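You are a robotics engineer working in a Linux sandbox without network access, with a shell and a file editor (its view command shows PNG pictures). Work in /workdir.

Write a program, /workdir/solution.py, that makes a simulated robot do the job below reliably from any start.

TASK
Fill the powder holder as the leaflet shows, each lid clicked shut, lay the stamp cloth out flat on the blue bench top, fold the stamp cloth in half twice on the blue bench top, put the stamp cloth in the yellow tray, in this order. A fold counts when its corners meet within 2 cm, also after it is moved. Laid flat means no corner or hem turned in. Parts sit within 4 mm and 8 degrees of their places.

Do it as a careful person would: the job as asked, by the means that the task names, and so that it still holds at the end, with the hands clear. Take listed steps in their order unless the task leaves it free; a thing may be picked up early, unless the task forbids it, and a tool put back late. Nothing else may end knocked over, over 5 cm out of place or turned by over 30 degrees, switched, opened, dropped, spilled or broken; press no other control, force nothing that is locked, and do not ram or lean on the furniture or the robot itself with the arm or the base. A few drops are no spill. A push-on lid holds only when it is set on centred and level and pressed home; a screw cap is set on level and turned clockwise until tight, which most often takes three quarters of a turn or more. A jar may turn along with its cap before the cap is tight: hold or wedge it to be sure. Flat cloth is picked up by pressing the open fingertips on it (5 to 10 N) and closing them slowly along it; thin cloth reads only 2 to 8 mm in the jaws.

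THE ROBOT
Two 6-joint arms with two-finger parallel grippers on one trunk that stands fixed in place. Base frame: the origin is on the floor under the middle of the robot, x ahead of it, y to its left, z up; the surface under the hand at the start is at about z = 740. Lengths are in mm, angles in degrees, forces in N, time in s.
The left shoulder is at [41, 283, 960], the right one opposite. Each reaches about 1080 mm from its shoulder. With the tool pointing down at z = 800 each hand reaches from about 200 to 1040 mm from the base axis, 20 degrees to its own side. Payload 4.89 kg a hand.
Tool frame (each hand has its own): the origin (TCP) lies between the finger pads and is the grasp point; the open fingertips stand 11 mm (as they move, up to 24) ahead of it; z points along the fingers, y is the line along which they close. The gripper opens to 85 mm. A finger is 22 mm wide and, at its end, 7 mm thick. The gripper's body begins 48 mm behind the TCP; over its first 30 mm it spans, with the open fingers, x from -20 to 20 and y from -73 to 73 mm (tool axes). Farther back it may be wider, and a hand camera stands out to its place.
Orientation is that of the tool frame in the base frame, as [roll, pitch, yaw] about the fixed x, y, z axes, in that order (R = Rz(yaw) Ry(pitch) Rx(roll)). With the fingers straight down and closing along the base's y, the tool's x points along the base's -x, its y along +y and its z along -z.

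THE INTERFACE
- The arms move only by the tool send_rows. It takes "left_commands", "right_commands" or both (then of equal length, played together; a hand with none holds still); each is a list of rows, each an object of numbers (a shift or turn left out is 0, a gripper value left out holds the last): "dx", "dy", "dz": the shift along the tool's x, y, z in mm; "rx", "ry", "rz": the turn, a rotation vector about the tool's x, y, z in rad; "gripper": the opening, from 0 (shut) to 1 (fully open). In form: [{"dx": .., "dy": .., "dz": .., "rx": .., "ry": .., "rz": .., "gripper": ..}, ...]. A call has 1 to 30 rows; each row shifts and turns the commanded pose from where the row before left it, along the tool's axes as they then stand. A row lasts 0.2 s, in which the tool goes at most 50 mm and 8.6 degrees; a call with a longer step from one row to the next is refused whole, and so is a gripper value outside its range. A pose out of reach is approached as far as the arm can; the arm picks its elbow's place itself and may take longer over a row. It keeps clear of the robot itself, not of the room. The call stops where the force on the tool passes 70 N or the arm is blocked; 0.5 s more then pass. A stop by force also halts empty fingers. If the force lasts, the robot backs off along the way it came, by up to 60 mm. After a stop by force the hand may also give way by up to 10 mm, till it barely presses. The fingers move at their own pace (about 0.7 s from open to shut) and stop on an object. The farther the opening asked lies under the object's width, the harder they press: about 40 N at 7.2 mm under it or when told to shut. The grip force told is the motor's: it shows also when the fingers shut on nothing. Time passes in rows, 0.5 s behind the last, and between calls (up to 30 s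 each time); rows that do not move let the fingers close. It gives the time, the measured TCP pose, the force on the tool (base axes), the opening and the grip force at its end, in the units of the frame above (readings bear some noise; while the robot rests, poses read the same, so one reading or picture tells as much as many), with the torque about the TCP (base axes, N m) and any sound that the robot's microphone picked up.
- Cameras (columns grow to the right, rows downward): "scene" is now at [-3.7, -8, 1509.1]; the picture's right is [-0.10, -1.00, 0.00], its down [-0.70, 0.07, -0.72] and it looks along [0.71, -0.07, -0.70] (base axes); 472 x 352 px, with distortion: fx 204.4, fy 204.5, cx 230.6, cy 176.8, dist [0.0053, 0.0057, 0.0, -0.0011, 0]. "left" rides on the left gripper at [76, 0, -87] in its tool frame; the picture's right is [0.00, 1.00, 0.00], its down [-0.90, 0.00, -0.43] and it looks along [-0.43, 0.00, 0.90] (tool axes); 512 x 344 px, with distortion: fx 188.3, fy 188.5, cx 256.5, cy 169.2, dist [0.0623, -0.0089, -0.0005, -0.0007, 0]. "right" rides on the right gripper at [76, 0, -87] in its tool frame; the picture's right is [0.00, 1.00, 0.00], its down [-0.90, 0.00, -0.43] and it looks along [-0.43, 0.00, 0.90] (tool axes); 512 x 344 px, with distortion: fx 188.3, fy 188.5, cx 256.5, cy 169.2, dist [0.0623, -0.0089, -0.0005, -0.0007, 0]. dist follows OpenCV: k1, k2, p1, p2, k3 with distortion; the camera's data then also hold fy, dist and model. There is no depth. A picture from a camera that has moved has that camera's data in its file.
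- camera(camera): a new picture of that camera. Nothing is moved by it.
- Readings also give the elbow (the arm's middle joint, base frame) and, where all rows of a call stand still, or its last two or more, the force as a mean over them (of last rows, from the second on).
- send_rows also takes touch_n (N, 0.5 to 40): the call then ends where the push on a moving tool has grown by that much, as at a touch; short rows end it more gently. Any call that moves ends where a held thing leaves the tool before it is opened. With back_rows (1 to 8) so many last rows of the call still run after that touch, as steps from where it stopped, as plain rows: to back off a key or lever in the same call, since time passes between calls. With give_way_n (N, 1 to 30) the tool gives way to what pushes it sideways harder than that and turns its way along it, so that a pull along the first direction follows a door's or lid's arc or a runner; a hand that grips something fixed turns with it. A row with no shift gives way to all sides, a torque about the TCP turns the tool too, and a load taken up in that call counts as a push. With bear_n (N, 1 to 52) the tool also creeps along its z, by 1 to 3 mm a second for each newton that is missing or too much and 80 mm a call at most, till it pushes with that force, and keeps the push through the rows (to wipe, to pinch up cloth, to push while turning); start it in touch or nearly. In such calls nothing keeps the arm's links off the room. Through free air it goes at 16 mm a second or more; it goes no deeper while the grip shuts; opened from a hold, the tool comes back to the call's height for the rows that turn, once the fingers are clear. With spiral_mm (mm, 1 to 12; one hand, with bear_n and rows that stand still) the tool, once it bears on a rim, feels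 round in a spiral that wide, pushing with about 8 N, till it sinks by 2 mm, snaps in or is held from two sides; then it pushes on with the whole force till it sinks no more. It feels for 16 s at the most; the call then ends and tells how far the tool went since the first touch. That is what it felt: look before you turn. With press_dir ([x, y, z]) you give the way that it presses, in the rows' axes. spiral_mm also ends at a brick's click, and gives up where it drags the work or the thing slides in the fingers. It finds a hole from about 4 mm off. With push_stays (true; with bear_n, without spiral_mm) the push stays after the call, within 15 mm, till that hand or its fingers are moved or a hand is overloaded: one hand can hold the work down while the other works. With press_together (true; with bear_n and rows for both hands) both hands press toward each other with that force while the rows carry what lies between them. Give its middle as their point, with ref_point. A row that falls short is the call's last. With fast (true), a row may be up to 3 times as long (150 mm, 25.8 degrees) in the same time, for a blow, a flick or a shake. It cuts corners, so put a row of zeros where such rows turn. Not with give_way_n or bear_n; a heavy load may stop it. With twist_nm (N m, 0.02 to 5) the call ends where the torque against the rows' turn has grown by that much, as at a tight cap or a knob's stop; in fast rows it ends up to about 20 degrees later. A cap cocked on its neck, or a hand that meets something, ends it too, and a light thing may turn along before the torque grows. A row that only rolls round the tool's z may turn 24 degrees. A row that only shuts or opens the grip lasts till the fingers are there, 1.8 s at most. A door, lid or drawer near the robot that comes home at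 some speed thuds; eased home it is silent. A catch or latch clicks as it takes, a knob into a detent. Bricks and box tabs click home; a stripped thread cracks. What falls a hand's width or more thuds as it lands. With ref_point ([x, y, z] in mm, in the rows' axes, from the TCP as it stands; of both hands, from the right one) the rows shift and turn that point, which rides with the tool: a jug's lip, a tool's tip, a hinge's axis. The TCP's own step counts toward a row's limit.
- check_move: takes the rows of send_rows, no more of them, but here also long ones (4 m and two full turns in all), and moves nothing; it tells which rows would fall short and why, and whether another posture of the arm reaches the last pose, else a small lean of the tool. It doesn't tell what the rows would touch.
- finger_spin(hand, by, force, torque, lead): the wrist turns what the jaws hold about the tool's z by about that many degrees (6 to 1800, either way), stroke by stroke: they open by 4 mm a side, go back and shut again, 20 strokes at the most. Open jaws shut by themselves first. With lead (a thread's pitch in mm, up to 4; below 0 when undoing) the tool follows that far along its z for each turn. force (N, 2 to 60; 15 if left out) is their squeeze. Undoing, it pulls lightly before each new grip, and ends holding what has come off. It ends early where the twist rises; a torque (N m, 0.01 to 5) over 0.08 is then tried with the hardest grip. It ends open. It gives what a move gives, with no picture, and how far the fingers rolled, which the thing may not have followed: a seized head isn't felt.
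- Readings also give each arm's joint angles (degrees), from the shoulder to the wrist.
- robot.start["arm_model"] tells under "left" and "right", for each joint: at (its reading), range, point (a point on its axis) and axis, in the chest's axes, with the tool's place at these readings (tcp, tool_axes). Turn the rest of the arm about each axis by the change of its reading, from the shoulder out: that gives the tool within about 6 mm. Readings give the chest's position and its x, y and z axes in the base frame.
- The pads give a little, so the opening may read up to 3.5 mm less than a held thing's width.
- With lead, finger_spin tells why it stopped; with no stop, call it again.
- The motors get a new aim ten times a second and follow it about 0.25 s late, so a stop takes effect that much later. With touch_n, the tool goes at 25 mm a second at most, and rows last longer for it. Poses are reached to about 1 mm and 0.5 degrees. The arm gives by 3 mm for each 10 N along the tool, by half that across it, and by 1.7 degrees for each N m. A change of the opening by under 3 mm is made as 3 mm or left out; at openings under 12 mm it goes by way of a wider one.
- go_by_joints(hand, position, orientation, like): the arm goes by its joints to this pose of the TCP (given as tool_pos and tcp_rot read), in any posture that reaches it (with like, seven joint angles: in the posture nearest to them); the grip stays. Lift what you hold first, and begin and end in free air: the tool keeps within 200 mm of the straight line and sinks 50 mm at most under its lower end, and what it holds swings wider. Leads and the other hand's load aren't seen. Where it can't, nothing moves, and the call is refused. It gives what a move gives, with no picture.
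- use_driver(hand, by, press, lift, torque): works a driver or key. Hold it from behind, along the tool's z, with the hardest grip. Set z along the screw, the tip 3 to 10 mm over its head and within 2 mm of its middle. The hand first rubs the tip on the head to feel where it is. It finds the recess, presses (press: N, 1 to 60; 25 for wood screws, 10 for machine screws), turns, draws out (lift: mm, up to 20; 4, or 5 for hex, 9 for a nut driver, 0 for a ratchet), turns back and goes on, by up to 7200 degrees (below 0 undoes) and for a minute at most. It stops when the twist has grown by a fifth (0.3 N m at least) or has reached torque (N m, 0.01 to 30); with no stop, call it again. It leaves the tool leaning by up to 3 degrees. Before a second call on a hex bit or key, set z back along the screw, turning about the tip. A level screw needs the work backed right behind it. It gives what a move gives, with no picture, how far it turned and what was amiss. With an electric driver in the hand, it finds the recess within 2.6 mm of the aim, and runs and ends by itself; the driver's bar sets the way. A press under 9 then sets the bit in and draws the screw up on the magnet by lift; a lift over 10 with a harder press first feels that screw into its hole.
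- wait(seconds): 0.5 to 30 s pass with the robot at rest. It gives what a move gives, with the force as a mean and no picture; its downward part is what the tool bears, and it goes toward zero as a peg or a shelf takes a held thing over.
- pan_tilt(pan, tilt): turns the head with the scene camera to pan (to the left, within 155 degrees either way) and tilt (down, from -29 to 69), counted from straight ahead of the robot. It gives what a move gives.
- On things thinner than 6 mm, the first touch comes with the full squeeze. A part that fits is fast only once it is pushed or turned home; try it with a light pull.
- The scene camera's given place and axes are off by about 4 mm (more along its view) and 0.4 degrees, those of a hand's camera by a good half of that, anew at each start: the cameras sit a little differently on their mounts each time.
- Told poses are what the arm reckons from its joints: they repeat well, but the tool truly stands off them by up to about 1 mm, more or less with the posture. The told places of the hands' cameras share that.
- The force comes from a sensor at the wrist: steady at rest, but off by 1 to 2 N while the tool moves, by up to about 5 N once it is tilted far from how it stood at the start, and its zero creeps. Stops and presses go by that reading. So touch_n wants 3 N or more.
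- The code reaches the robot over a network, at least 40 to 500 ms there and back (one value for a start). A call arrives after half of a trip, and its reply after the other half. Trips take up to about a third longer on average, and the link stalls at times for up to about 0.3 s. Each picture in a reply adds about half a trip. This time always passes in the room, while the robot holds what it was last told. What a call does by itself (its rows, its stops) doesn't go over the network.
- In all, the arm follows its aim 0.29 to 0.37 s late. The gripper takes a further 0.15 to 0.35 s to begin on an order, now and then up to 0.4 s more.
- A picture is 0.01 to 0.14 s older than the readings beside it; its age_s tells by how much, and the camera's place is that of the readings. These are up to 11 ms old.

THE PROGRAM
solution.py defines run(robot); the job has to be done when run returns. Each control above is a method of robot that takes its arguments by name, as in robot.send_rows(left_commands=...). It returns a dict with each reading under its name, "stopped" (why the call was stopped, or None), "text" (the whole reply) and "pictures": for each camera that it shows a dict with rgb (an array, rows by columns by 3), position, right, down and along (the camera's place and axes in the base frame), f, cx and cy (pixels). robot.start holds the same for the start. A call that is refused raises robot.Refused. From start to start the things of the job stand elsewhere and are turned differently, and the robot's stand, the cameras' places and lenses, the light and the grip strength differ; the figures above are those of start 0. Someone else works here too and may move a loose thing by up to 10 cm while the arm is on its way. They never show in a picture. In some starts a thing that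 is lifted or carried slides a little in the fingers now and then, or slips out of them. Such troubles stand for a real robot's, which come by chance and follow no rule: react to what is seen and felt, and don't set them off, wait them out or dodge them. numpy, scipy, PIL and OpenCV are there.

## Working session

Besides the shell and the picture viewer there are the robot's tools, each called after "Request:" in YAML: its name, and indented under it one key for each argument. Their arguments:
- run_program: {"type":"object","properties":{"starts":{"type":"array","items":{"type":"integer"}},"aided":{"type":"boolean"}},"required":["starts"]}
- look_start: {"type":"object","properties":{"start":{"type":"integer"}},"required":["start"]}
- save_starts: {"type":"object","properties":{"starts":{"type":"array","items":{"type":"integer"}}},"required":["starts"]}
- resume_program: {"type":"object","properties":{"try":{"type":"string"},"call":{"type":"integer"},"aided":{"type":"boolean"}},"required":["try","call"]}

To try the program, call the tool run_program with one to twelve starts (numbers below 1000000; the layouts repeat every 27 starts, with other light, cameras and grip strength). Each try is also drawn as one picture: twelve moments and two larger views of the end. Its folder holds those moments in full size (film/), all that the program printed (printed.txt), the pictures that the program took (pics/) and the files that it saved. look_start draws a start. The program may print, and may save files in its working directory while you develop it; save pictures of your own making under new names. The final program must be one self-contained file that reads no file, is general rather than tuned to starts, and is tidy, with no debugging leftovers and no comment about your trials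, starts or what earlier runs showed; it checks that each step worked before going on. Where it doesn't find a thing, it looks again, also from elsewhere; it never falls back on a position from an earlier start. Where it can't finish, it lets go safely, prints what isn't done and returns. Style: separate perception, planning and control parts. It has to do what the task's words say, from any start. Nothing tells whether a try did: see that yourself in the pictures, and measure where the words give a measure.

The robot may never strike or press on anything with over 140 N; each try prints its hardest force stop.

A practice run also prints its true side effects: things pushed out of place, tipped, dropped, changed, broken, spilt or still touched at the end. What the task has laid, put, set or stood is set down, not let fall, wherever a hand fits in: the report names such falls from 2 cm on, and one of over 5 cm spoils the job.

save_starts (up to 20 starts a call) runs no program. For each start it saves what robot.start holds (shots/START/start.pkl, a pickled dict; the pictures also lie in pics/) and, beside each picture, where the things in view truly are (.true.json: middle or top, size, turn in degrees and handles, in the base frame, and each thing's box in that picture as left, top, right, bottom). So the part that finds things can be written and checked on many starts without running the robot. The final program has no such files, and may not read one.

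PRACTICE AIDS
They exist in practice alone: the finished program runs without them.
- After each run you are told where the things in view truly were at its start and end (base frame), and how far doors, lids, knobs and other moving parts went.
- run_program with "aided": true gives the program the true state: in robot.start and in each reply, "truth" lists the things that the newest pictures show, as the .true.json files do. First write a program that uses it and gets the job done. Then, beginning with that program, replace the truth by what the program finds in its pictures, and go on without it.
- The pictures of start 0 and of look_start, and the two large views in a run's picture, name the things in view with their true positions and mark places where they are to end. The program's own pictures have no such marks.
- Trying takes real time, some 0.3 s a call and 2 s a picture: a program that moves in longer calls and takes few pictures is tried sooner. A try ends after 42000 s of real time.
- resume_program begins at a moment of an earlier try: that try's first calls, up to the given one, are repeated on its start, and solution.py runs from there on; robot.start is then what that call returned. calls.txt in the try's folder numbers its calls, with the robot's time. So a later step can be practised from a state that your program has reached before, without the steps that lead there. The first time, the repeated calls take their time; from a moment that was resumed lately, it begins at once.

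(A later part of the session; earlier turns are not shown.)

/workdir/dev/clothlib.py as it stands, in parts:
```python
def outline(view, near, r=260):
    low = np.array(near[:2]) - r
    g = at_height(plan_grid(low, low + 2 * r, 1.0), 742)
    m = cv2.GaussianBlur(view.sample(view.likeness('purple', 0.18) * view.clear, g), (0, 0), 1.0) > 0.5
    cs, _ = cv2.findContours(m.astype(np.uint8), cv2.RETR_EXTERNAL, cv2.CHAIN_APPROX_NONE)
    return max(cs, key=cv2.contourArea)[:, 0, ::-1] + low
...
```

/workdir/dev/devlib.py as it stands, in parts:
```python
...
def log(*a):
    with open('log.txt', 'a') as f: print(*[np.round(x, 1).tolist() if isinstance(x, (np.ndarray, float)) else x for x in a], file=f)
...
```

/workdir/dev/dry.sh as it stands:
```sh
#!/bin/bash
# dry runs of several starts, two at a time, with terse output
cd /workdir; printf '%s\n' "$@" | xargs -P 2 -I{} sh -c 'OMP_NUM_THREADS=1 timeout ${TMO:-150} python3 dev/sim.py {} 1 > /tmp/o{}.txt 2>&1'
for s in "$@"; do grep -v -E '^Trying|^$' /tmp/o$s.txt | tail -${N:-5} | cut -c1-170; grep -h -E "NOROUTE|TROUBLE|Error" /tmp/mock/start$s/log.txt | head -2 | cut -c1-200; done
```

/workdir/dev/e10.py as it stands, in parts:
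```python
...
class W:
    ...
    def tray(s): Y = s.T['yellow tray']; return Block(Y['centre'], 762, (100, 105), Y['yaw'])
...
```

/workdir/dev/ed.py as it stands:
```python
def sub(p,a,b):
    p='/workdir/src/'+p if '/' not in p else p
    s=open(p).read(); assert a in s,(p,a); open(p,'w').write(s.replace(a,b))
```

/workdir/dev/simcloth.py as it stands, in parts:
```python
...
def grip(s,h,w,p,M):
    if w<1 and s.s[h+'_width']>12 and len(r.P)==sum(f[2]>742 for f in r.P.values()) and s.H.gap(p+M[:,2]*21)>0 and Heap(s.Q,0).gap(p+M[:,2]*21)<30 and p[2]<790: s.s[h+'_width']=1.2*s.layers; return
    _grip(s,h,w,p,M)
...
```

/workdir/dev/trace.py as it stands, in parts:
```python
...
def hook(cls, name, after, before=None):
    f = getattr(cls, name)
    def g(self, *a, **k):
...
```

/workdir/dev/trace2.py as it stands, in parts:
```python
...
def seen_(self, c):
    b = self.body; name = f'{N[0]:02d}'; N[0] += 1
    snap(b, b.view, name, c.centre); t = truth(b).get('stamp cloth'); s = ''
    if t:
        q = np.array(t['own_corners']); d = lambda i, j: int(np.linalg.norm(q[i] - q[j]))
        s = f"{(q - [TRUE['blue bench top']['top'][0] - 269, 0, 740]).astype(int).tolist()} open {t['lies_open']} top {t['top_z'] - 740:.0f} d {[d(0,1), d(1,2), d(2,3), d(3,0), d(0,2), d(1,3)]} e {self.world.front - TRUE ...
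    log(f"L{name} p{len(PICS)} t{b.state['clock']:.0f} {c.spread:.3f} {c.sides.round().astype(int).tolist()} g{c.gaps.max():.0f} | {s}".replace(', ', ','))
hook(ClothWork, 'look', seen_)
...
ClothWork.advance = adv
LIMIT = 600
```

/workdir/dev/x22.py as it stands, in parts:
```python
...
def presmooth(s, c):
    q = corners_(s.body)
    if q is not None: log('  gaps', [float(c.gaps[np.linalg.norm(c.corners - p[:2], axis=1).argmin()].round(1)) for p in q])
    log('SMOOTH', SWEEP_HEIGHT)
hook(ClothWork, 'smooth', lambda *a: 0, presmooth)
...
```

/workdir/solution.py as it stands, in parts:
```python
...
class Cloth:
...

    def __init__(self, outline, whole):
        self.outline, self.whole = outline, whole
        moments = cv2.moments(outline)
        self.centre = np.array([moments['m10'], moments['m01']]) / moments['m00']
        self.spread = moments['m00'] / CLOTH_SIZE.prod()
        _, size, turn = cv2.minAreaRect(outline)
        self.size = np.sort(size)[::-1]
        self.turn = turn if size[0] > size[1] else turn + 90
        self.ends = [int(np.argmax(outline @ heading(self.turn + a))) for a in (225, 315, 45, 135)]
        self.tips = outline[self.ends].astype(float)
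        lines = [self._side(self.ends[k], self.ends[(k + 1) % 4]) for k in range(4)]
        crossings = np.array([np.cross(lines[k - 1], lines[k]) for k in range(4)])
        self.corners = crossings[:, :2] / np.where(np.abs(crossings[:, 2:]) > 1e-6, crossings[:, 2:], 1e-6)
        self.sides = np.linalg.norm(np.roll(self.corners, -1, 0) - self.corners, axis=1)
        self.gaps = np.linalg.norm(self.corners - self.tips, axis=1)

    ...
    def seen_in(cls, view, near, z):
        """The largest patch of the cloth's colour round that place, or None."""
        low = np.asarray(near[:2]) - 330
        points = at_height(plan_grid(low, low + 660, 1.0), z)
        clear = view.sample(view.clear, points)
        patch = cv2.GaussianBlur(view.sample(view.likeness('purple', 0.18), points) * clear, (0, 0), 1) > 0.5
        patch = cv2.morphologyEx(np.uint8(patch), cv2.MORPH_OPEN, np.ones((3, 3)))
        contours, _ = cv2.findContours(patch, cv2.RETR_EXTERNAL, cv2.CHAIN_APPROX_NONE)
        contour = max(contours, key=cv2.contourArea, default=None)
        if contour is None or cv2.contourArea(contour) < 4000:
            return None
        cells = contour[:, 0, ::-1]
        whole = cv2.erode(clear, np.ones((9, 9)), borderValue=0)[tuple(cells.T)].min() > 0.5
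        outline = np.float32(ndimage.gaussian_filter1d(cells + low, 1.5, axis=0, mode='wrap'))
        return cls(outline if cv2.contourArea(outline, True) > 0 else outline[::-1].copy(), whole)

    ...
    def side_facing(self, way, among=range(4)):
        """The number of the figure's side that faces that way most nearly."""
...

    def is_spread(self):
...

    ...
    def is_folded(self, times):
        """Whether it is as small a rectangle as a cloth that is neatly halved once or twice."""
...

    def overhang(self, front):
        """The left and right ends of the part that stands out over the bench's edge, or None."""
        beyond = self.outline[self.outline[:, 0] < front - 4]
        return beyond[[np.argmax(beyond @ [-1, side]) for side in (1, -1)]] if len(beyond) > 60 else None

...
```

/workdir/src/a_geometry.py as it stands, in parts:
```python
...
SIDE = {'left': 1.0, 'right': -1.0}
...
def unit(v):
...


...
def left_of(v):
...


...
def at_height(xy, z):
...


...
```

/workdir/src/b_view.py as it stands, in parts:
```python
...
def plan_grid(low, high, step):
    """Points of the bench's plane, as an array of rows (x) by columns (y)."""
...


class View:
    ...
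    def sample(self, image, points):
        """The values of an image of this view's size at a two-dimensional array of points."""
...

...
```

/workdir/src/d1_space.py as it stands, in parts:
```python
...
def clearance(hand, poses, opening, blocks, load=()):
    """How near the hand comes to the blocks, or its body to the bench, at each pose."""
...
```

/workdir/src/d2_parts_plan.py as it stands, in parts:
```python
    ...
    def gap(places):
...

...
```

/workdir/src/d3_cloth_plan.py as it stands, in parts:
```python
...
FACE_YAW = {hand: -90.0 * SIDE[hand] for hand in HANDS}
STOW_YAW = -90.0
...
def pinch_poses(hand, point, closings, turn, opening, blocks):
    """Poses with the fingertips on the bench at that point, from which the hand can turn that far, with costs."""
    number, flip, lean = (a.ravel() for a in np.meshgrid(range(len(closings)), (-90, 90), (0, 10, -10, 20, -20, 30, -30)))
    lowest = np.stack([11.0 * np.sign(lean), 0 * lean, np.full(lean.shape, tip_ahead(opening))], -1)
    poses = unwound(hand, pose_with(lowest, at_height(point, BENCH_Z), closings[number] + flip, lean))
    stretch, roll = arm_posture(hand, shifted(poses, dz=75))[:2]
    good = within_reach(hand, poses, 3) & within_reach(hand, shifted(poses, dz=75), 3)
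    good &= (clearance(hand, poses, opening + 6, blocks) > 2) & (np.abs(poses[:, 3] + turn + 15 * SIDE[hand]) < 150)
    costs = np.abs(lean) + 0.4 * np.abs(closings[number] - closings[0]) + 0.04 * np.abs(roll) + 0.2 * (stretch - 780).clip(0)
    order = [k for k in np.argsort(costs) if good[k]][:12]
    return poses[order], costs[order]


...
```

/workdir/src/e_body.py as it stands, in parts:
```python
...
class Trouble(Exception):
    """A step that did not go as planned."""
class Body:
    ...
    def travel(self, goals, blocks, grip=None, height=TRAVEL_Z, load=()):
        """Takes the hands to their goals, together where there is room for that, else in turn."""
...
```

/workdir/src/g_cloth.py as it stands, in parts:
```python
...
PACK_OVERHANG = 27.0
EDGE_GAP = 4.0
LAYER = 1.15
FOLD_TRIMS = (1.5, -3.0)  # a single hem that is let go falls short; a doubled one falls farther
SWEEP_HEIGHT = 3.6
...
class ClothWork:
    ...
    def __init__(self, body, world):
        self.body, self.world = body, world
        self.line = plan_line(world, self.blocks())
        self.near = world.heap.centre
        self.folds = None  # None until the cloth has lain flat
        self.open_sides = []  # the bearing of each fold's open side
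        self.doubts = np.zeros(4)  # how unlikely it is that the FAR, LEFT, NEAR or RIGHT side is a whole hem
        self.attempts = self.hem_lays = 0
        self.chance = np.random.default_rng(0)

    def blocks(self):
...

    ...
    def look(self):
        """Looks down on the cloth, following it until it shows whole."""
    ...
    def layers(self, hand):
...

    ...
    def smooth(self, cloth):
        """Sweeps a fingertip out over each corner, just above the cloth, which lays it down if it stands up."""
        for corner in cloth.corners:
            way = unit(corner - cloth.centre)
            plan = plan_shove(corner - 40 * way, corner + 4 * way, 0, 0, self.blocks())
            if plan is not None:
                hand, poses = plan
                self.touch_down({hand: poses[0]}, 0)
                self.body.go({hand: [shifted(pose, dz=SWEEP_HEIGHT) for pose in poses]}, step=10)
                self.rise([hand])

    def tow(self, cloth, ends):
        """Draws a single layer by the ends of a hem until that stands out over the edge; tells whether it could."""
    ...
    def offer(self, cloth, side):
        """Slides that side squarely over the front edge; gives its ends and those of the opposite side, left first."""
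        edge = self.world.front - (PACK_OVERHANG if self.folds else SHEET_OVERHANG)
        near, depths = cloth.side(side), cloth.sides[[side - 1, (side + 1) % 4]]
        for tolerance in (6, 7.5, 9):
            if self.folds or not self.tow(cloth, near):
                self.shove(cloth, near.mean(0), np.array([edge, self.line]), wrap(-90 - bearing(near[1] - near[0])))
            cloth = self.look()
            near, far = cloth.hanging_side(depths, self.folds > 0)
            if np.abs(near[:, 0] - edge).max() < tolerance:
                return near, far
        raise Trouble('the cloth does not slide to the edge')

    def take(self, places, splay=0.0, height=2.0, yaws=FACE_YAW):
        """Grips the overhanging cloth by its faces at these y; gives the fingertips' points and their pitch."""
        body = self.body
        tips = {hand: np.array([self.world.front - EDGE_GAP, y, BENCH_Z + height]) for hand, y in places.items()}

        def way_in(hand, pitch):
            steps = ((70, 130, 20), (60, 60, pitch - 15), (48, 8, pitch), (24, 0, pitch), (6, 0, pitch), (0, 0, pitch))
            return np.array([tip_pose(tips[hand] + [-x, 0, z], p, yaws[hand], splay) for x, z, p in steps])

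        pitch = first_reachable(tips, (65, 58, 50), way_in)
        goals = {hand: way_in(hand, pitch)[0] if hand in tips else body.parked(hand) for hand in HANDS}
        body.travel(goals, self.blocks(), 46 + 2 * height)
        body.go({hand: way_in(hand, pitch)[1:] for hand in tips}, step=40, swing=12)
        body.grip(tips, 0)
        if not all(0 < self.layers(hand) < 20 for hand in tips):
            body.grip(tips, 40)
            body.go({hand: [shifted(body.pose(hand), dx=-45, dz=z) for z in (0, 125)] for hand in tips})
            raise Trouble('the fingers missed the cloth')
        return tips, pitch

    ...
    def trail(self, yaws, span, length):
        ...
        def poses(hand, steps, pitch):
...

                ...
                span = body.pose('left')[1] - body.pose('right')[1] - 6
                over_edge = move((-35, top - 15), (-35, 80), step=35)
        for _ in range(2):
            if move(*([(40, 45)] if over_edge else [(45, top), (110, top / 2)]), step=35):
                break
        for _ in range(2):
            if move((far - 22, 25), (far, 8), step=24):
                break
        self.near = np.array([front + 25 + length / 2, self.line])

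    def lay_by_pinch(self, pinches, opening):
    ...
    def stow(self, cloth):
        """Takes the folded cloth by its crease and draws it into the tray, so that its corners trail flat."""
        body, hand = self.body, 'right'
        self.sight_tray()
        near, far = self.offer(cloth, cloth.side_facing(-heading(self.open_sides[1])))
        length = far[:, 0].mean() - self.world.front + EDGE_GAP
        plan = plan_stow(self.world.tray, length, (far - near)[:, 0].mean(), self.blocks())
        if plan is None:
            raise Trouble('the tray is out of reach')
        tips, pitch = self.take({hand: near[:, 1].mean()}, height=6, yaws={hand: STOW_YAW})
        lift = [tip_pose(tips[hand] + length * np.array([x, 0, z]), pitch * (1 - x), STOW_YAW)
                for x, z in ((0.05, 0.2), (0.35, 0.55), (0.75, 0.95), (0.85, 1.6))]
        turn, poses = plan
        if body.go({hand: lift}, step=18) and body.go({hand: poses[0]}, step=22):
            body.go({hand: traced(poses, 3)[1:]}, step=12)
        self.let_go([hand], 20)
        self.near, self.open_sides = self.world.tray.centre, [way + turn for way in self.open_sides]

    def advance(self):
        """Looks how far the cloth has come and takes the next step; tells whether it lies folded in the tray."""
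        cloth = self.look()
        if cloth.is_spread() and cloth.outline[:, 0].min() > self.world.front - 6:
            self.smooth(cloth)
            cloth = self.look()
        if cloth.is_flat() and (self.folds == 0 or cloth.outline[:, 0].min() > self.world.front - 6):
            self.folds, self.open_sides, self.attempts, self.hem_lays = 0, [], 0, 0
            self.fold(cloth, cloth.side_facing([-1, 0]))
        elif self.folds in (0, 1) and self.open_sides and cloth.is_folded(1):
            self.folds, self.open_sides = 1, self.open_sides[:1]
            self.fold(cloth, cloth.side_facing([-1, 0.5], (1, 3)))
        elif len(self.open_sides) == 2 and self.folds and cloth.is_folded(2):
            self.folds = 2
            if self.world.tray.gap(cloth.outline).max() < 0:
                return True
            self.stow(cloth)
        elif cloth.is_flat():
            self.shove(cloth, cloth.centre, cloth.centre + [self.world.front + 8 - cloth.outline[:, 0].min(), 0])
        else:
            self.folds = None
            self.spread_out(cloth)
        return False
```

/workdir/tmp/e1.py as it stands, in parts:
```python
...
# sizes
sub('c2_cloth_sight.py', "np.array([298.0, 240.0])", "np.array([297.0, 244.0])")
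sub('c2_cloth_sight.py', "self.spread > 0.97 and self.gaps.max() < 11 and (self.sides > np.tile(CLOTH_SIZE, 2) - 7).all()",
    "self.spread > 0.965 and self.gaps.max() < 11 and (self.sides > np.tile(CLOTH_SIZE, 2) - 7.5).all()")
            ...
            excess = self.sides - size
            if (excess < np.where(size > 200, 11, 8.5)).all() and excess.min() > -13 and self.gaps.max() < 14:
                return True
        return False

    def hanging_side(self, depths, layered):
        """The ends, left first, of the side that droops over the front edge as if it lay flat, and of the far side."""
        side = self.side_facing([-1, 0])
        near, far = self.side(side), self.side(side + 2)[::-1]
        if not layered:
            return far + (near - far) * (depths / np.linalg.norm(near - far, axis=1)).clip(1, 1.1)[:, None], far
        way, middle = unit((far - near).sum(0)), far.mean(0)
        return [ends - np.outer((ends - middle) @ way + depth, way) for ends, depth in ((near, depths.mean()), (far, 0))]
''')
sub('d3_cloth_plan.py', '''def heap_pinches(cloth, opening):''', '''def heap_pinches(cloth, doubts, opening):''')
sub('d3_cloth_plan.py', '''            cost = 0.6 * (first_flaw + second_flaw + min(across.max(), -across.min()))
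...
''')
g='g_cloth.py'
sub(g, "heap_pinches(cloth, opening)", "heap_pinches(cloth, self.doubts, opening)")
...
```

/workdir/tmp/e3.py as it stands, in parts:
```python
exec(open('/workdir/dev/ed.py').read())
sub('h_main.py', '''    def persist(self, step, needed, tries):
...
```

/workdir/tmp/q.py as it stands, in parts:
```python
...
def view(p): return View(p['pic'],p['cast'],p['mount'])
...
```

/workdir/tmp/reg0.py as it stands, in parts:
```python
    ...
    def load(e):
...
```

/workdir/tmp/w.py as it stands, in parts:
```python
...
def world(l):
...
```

```bash
cd /workdir && cp src/g_cloth.py dev/g_cloth_024.py.txt && cat > tmp/e.py <<'EOF'
exec(open('/workdir/dev/ed.py').read())
f='c2_cloth_sight.py'
sub(f,'''    def __init__(self, outline, whole):
        self.outline, self.whole = outline, whole
''','''    def __init__(self, outline, whole, view, z):
        self.outline, self.whole, self.view, self.z = outline, whole, view, z
''')
sub(f,"outline[::-1].copy(), whole)","outline[::-1].copy(), whole, view, z)")
sub(f,"self.gaps.max() < 11 and (self.sides","self.gaps.max() < 9 and (self.sides")
sub(f,'''            if (excess < np.where(size > 200, 11, 8.5)).all() and excess.min() > -13 and self.gaps.max() < 14:
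                return True
        return False
''','''            if (excess < np.where(size > 200, 11, 8.5)).all() and excess.min() > -13:
                return self.gaps.max() < (13 if times == 1 else 10) and self.ledge() < 13
        return False

    def ledge(self):
        """How far an upper layer lies short at worst, told by the shade that it casts on the layer under it."""
        widths, found = np.arange(8, 24), [0]
        for k, way in itertools.product(range(4), (1, -1)):
            along = unit(self.corners[(k + way) % 4] - self.corners[k])
            strip = self.corners[k] + plan_grid((8, 0), (40, 30), 1.0) @ np.array([along, way * left_of(along)])
            light = self.view.sample(self.view.colour, at_height(strip, self.z))[..., 2].mean(0)
            rise = np.minimum(light[widths + 3], light[widths + 6]) - light[widths - 3]
            if rise.max() > 0.08:
                found.append(widths[rise.argmax()])
        return max(found)
''')
s=open('/workdir/src/'+f).read(); a=s.index('    def hanging_side'); b=s.index('    def overhang')
s=s[:a]+'''    def hanging_side(self, layered):
        """The ends, left first, of the side that faces the robot and of the far one; squared if its layers blur them."""
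        side = self.side_facing([-1, 0])
        sides = self.side(side), self.side(side + 2)[::-1]
        way = unit((sides[1] - sides[0]).sum(0))
        return [ends - np.outer((ends - ends.mean(0)) @ way, way) for ends in sides] if layered else sides

'''+s[b:]
open('/workdir/src/'+f,'w').write(s)

f='d3_cloth_plan.py'
sub(f,'''    good &= (clearance(hand, poses, opening + 6, blocks) > 2) & (np.abs(poses[:, 3] + turn + 15 * SIDE[hand]) < 150)
''','''    good &= np.all([clearance(hand, poses, width, blocks) > 2 for width in (opening + 6, opening / 2, 0)], 0)
    good &= np.abs(poses[:, 3] + turn + 15 * SIDE[hand]) < 150
''')

f='g_cloth.py'
sub(f,"FOLD_TRIMS = (1.5, -3.0)  # a single hem that is let go falls short; a doubled one falls farther","FOLD_TRIMS = (5.5, -1.0)  # a single hem that is let go falls short; a doubled one falls farther")
sub(f,'''        self.attempts = self.hem_lays = 0
        self.chance''','''        self.attempts = self.hem_lays = 0
        self.smoothed = False
        self.chance''')
sub(f,'''        """Sweeps a fingertip out over each corner, just above the cloth, which lays it down if it stands up."""
        for corner in cloth.corners:
''','''        """Sweeps a fingertip out over each corner that stands up, which lays it down; gives the cloth as it then is."""
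        self.smoothed, corners = True, cloth.corners[cloth.gaps > 5.5]
        for corner in corners:
''')
sub(f,'''for pose in poses]}, step=10)
                self.rise([hand])
''','''for pose in poses]}, step=10)
                self.rise([hand])
        return self.look() if len(corners) else cloth
''')
sub(f,'''        near, depths = cloth.side(side), cloth.sides[[side - 1, (side + 1) % 4]]
''','''        near = cloth.side(side)
''')
sub(f,"cloth.hanging_side(depths, self.folds > 0)","cloth.hanging_side(self.folds > 0)")
sub(f,"def take(self, places, splay=0.0, height=2.0, yaws=FACE_YAW):","def take(self, places, splay=0.0, height=2.0, yaws=FACE_YAW, layers=range(1, 20)):")
sub(f,'''        body.travel(goals, self.blocks(), 46 + 2 * height)
''','''        opening = 46 + 2 * height
        body.travel(goals, self.blocks(), opening)
''')
sub(f,'''        if not all(0 < self.layers(hand) < 20 for hand in tips):
            body.grip(tips, 40)
''','''        if not all(self.layers(hand) in layers for hand in tips):
            body.grip(tips, 25, 0)
        if not all(self.layers(hand) in layers for hand in tips):
            body.grip(tips, opening)
''')
sub(f,"raise Trouble('the fingers missed the cloth')","raise Trouble('the fingers have no good hold of the cloth')")
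sub(f,'''        self.near = np.array([front + 25 + length / 2, self.line])
''','''        self.near, self.smoothed = np.array([front + 25 + length / 2, self.line]), False
''')
sub(f,'''        tips, pitch = self.take({hand: near[:, 1].mean()}, height=6, yaws={hand: STOW_YAW})
''','''        place = near[:, 1].mean() + self.chance.uniform(-5, 5)
        tips, pitch = self.take({hand: place}, height=6, yaws={hand: STOW_YAW}, layers=range(3, 6))
''')
sub(f,'''        if cloth.is_spread() and cloth.outline[:, 0].min() > self.world.front - 6:
            self.smooth(cloth)
            cloth = self.look()
''','''        if cloth.is_spread() and cloth.outline[:, 0].min() > self.world.front - 6 and not self.smoothed:
            cloth = self.smooth(cloth)
''')
EOF
python3 tmp/e.py && grep -n "Cloth(" -r src dev/sim*.py dev/trace*.py | head; grep -n "hanging_side" -r src dev/sim*.py dev/trace*.py dev/x22.py
```

```text
src/c2_cloth_sight.py:90:    def hanging_side(self, layered):
src/g_cloth.py:123:            near, far = cloth.hanging_side(self.folds > 0)
```

```bash
cd /workdir && cat > tmp/e.py <<'EOF'
exec(open('/workdir/dev/ed.py').read())
f='g_cloth.py'
sub(f,'''            cloth = self.smooth(cloth)
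''','''            cloth = self.smooth(cloth)
        in_tray = self.world.tray.gap(cloth.outline) < 0
''')
sub(f,'''        elif len(self.open_sides) == 2 and self.folds and cloth.is_folded(2):
            self.folds = 2
            if self.world.tray.gap(cloth.outline).max() < 0:
''','''        elif self.folds and len(self.open_sides) == 2 and cloth.is_folded(2) and in_tray.all() == in_tray.any():
            self.folds = 2
            if in_tray.all():
''')
EOF
python3 tmp/e.py; sed -i 's/^LIMIT = 600/LIMIT = 1100/; s/g{c.gaps.max():.0f} | {s}/g{c.gaps.max():.0f} | {s}/' dev/trace2.py
python3 - <<'EOF'
p='/workdir/dev/x22.py'; s=open(p).read()
s=s.replace("    if q is not None: log('  gaps'","    if q is not None and c.gaps.max() > 5.5: log('  gaps'").replace("    log('SMOOTH', SWEEP_HEIGHT)","    if c.gaps.max() > 5.5: log('SMOOTH', SWEEP_HEIGHT)")
s+='''hook(Cloth, 'ledge', lambda s, r: r and log('  ledge', int(r)))
'''
open(p,'w').write(s)
EOF
bash dev/build.sh dev/trace.py dev/trace2.py dev/dbg.py dev/x22.py; SKIP=1 TMO=200 N=1 timeout 420 dev/dry.sh 3 4; B=1 SKIP=1 TMO=200 N=1 timeout 420 dev/dry.sh 5 6; tail -22 /tmp/mock/start5/log.txt | cut -c1-150
```

```text
3 calls 94 pics 20 clock 226 cpu 23 placed 10
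4 calls 94 pics 20 clock 228 cpu 22 placed 10
5 calls 94 pics 20 clock 228 cpu 23 placed 10
6 calls 94 pics 20 clock 230 cpu 23 placed 10
  trail [1.2, 1.2] 
L04 p11 t118 0.990 [296,242,296,243] g2 | 
FOLD
L05 p12 t130 0.992 [296,243,296,243] g2 | 
  take 65 [1.2, 1.2] [0, 0]
  end [213, 140, 10, -20, 1.2] [213, -120, 10, -20, 1.2]
L06 p13 t148 0.490 [296,120,296,120] g2 | 
FOLD
  shove [-190.0, -148.0] 90
L07 p14 t160 0.491 [296,120,296,120] g2 | 
  take 65 [2.4, 2.4] [0, 0]
  end [245, 52, 10, -10, 2.4] [245, -22, 10, -10, 2.4]
L08 p15 t179 0.245 [148,120,147,120] g2 | 
STOW
  shove [-149.0, -0.0] 0
L09 p17 t197 0.244 [147,121,146,120] g2 | 
  entry 11 len 124 146 [-79.0, -0.0, 15.0] [-79.0, -0.0, 28.0]
  take 65 [4.8] [0]
  end [189, -460, 16, -28, 4.8]
L10 p20 t228 0.230 [143,117,143,117] g2 | 
DONE
END real 23.0
```

```bash
cd /workdir && cat > tmp/reg3.py <<'EOF'
import pickle, numpy as np
rows=pickle.load(open('tmp/reg.pkl','rb'))
unit=lambda v:v/np.linalg.norm(v)
for K in (1,2):
    v=[]
    for r in rows:
        if r['k']!=K: continue
        near,far=r['near'],r['far']; front=r['tip']+4
        if K==2:
            way=unit((far-near).sum(0)); near=near-np.outer((near-near.mean(0))@way,way)
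        v.append(near[:,0]-front+(20 if K==1 else 27))
    v=np.array(v); print(K,v.mean(0).round(1),v.std(0).round(1),np.sort(np.abs(v).max(1))[-10:].round(1))
EOF
python3 tmp/reg3.py
```

```text
1 [2.5 2.7] [2.1 2.2] [5.9 5.9 6.  6.3 6.5 6.8 7.6 8.  8.  9.8]
2 [5.  2.3] [1.8 2.6] [ 6.2  6.2  6.2  6.9  6.9  7.2  7.9  8.1  8.6 11.5]
```

```bash
cd /workdir && cat > tmp/e.py <<'EOF'
exec(open('/workdir/dev/ed.py').read())
f='g_cloth.py'
sub(f,"np.abs(near[:, 0] - edge).max() < tolerance","np.abs(near[:, 0] - DROOP - edge).max() < tolerance")
sub(f,"EDGE_GAP = 4.0\n","DROOP = 3.0  # what stands out looks this much shorter from above\nEDGE_GAP = 4.0\n")
EOF
python3 tmp/e.py; bash dev/build.sh dev/trace.py dev/trace2.py dev/dbg.py dev/x22.py; BAD=2 SKIP=1 TMO=200 N=1 timeout 420 dev/dry.sh 3 4; grep -c DONE /tmp/mock/start[34]/log.txt
```

```text
3 calls 179 pics 29 clock 419 cpu 31 placed 10
4 calls 179 pics 29 clock 421 cpu 31 placed 10
/tmp/mock/start3/log.txt:1
/tmp/mock/start4/log.txt:1
```

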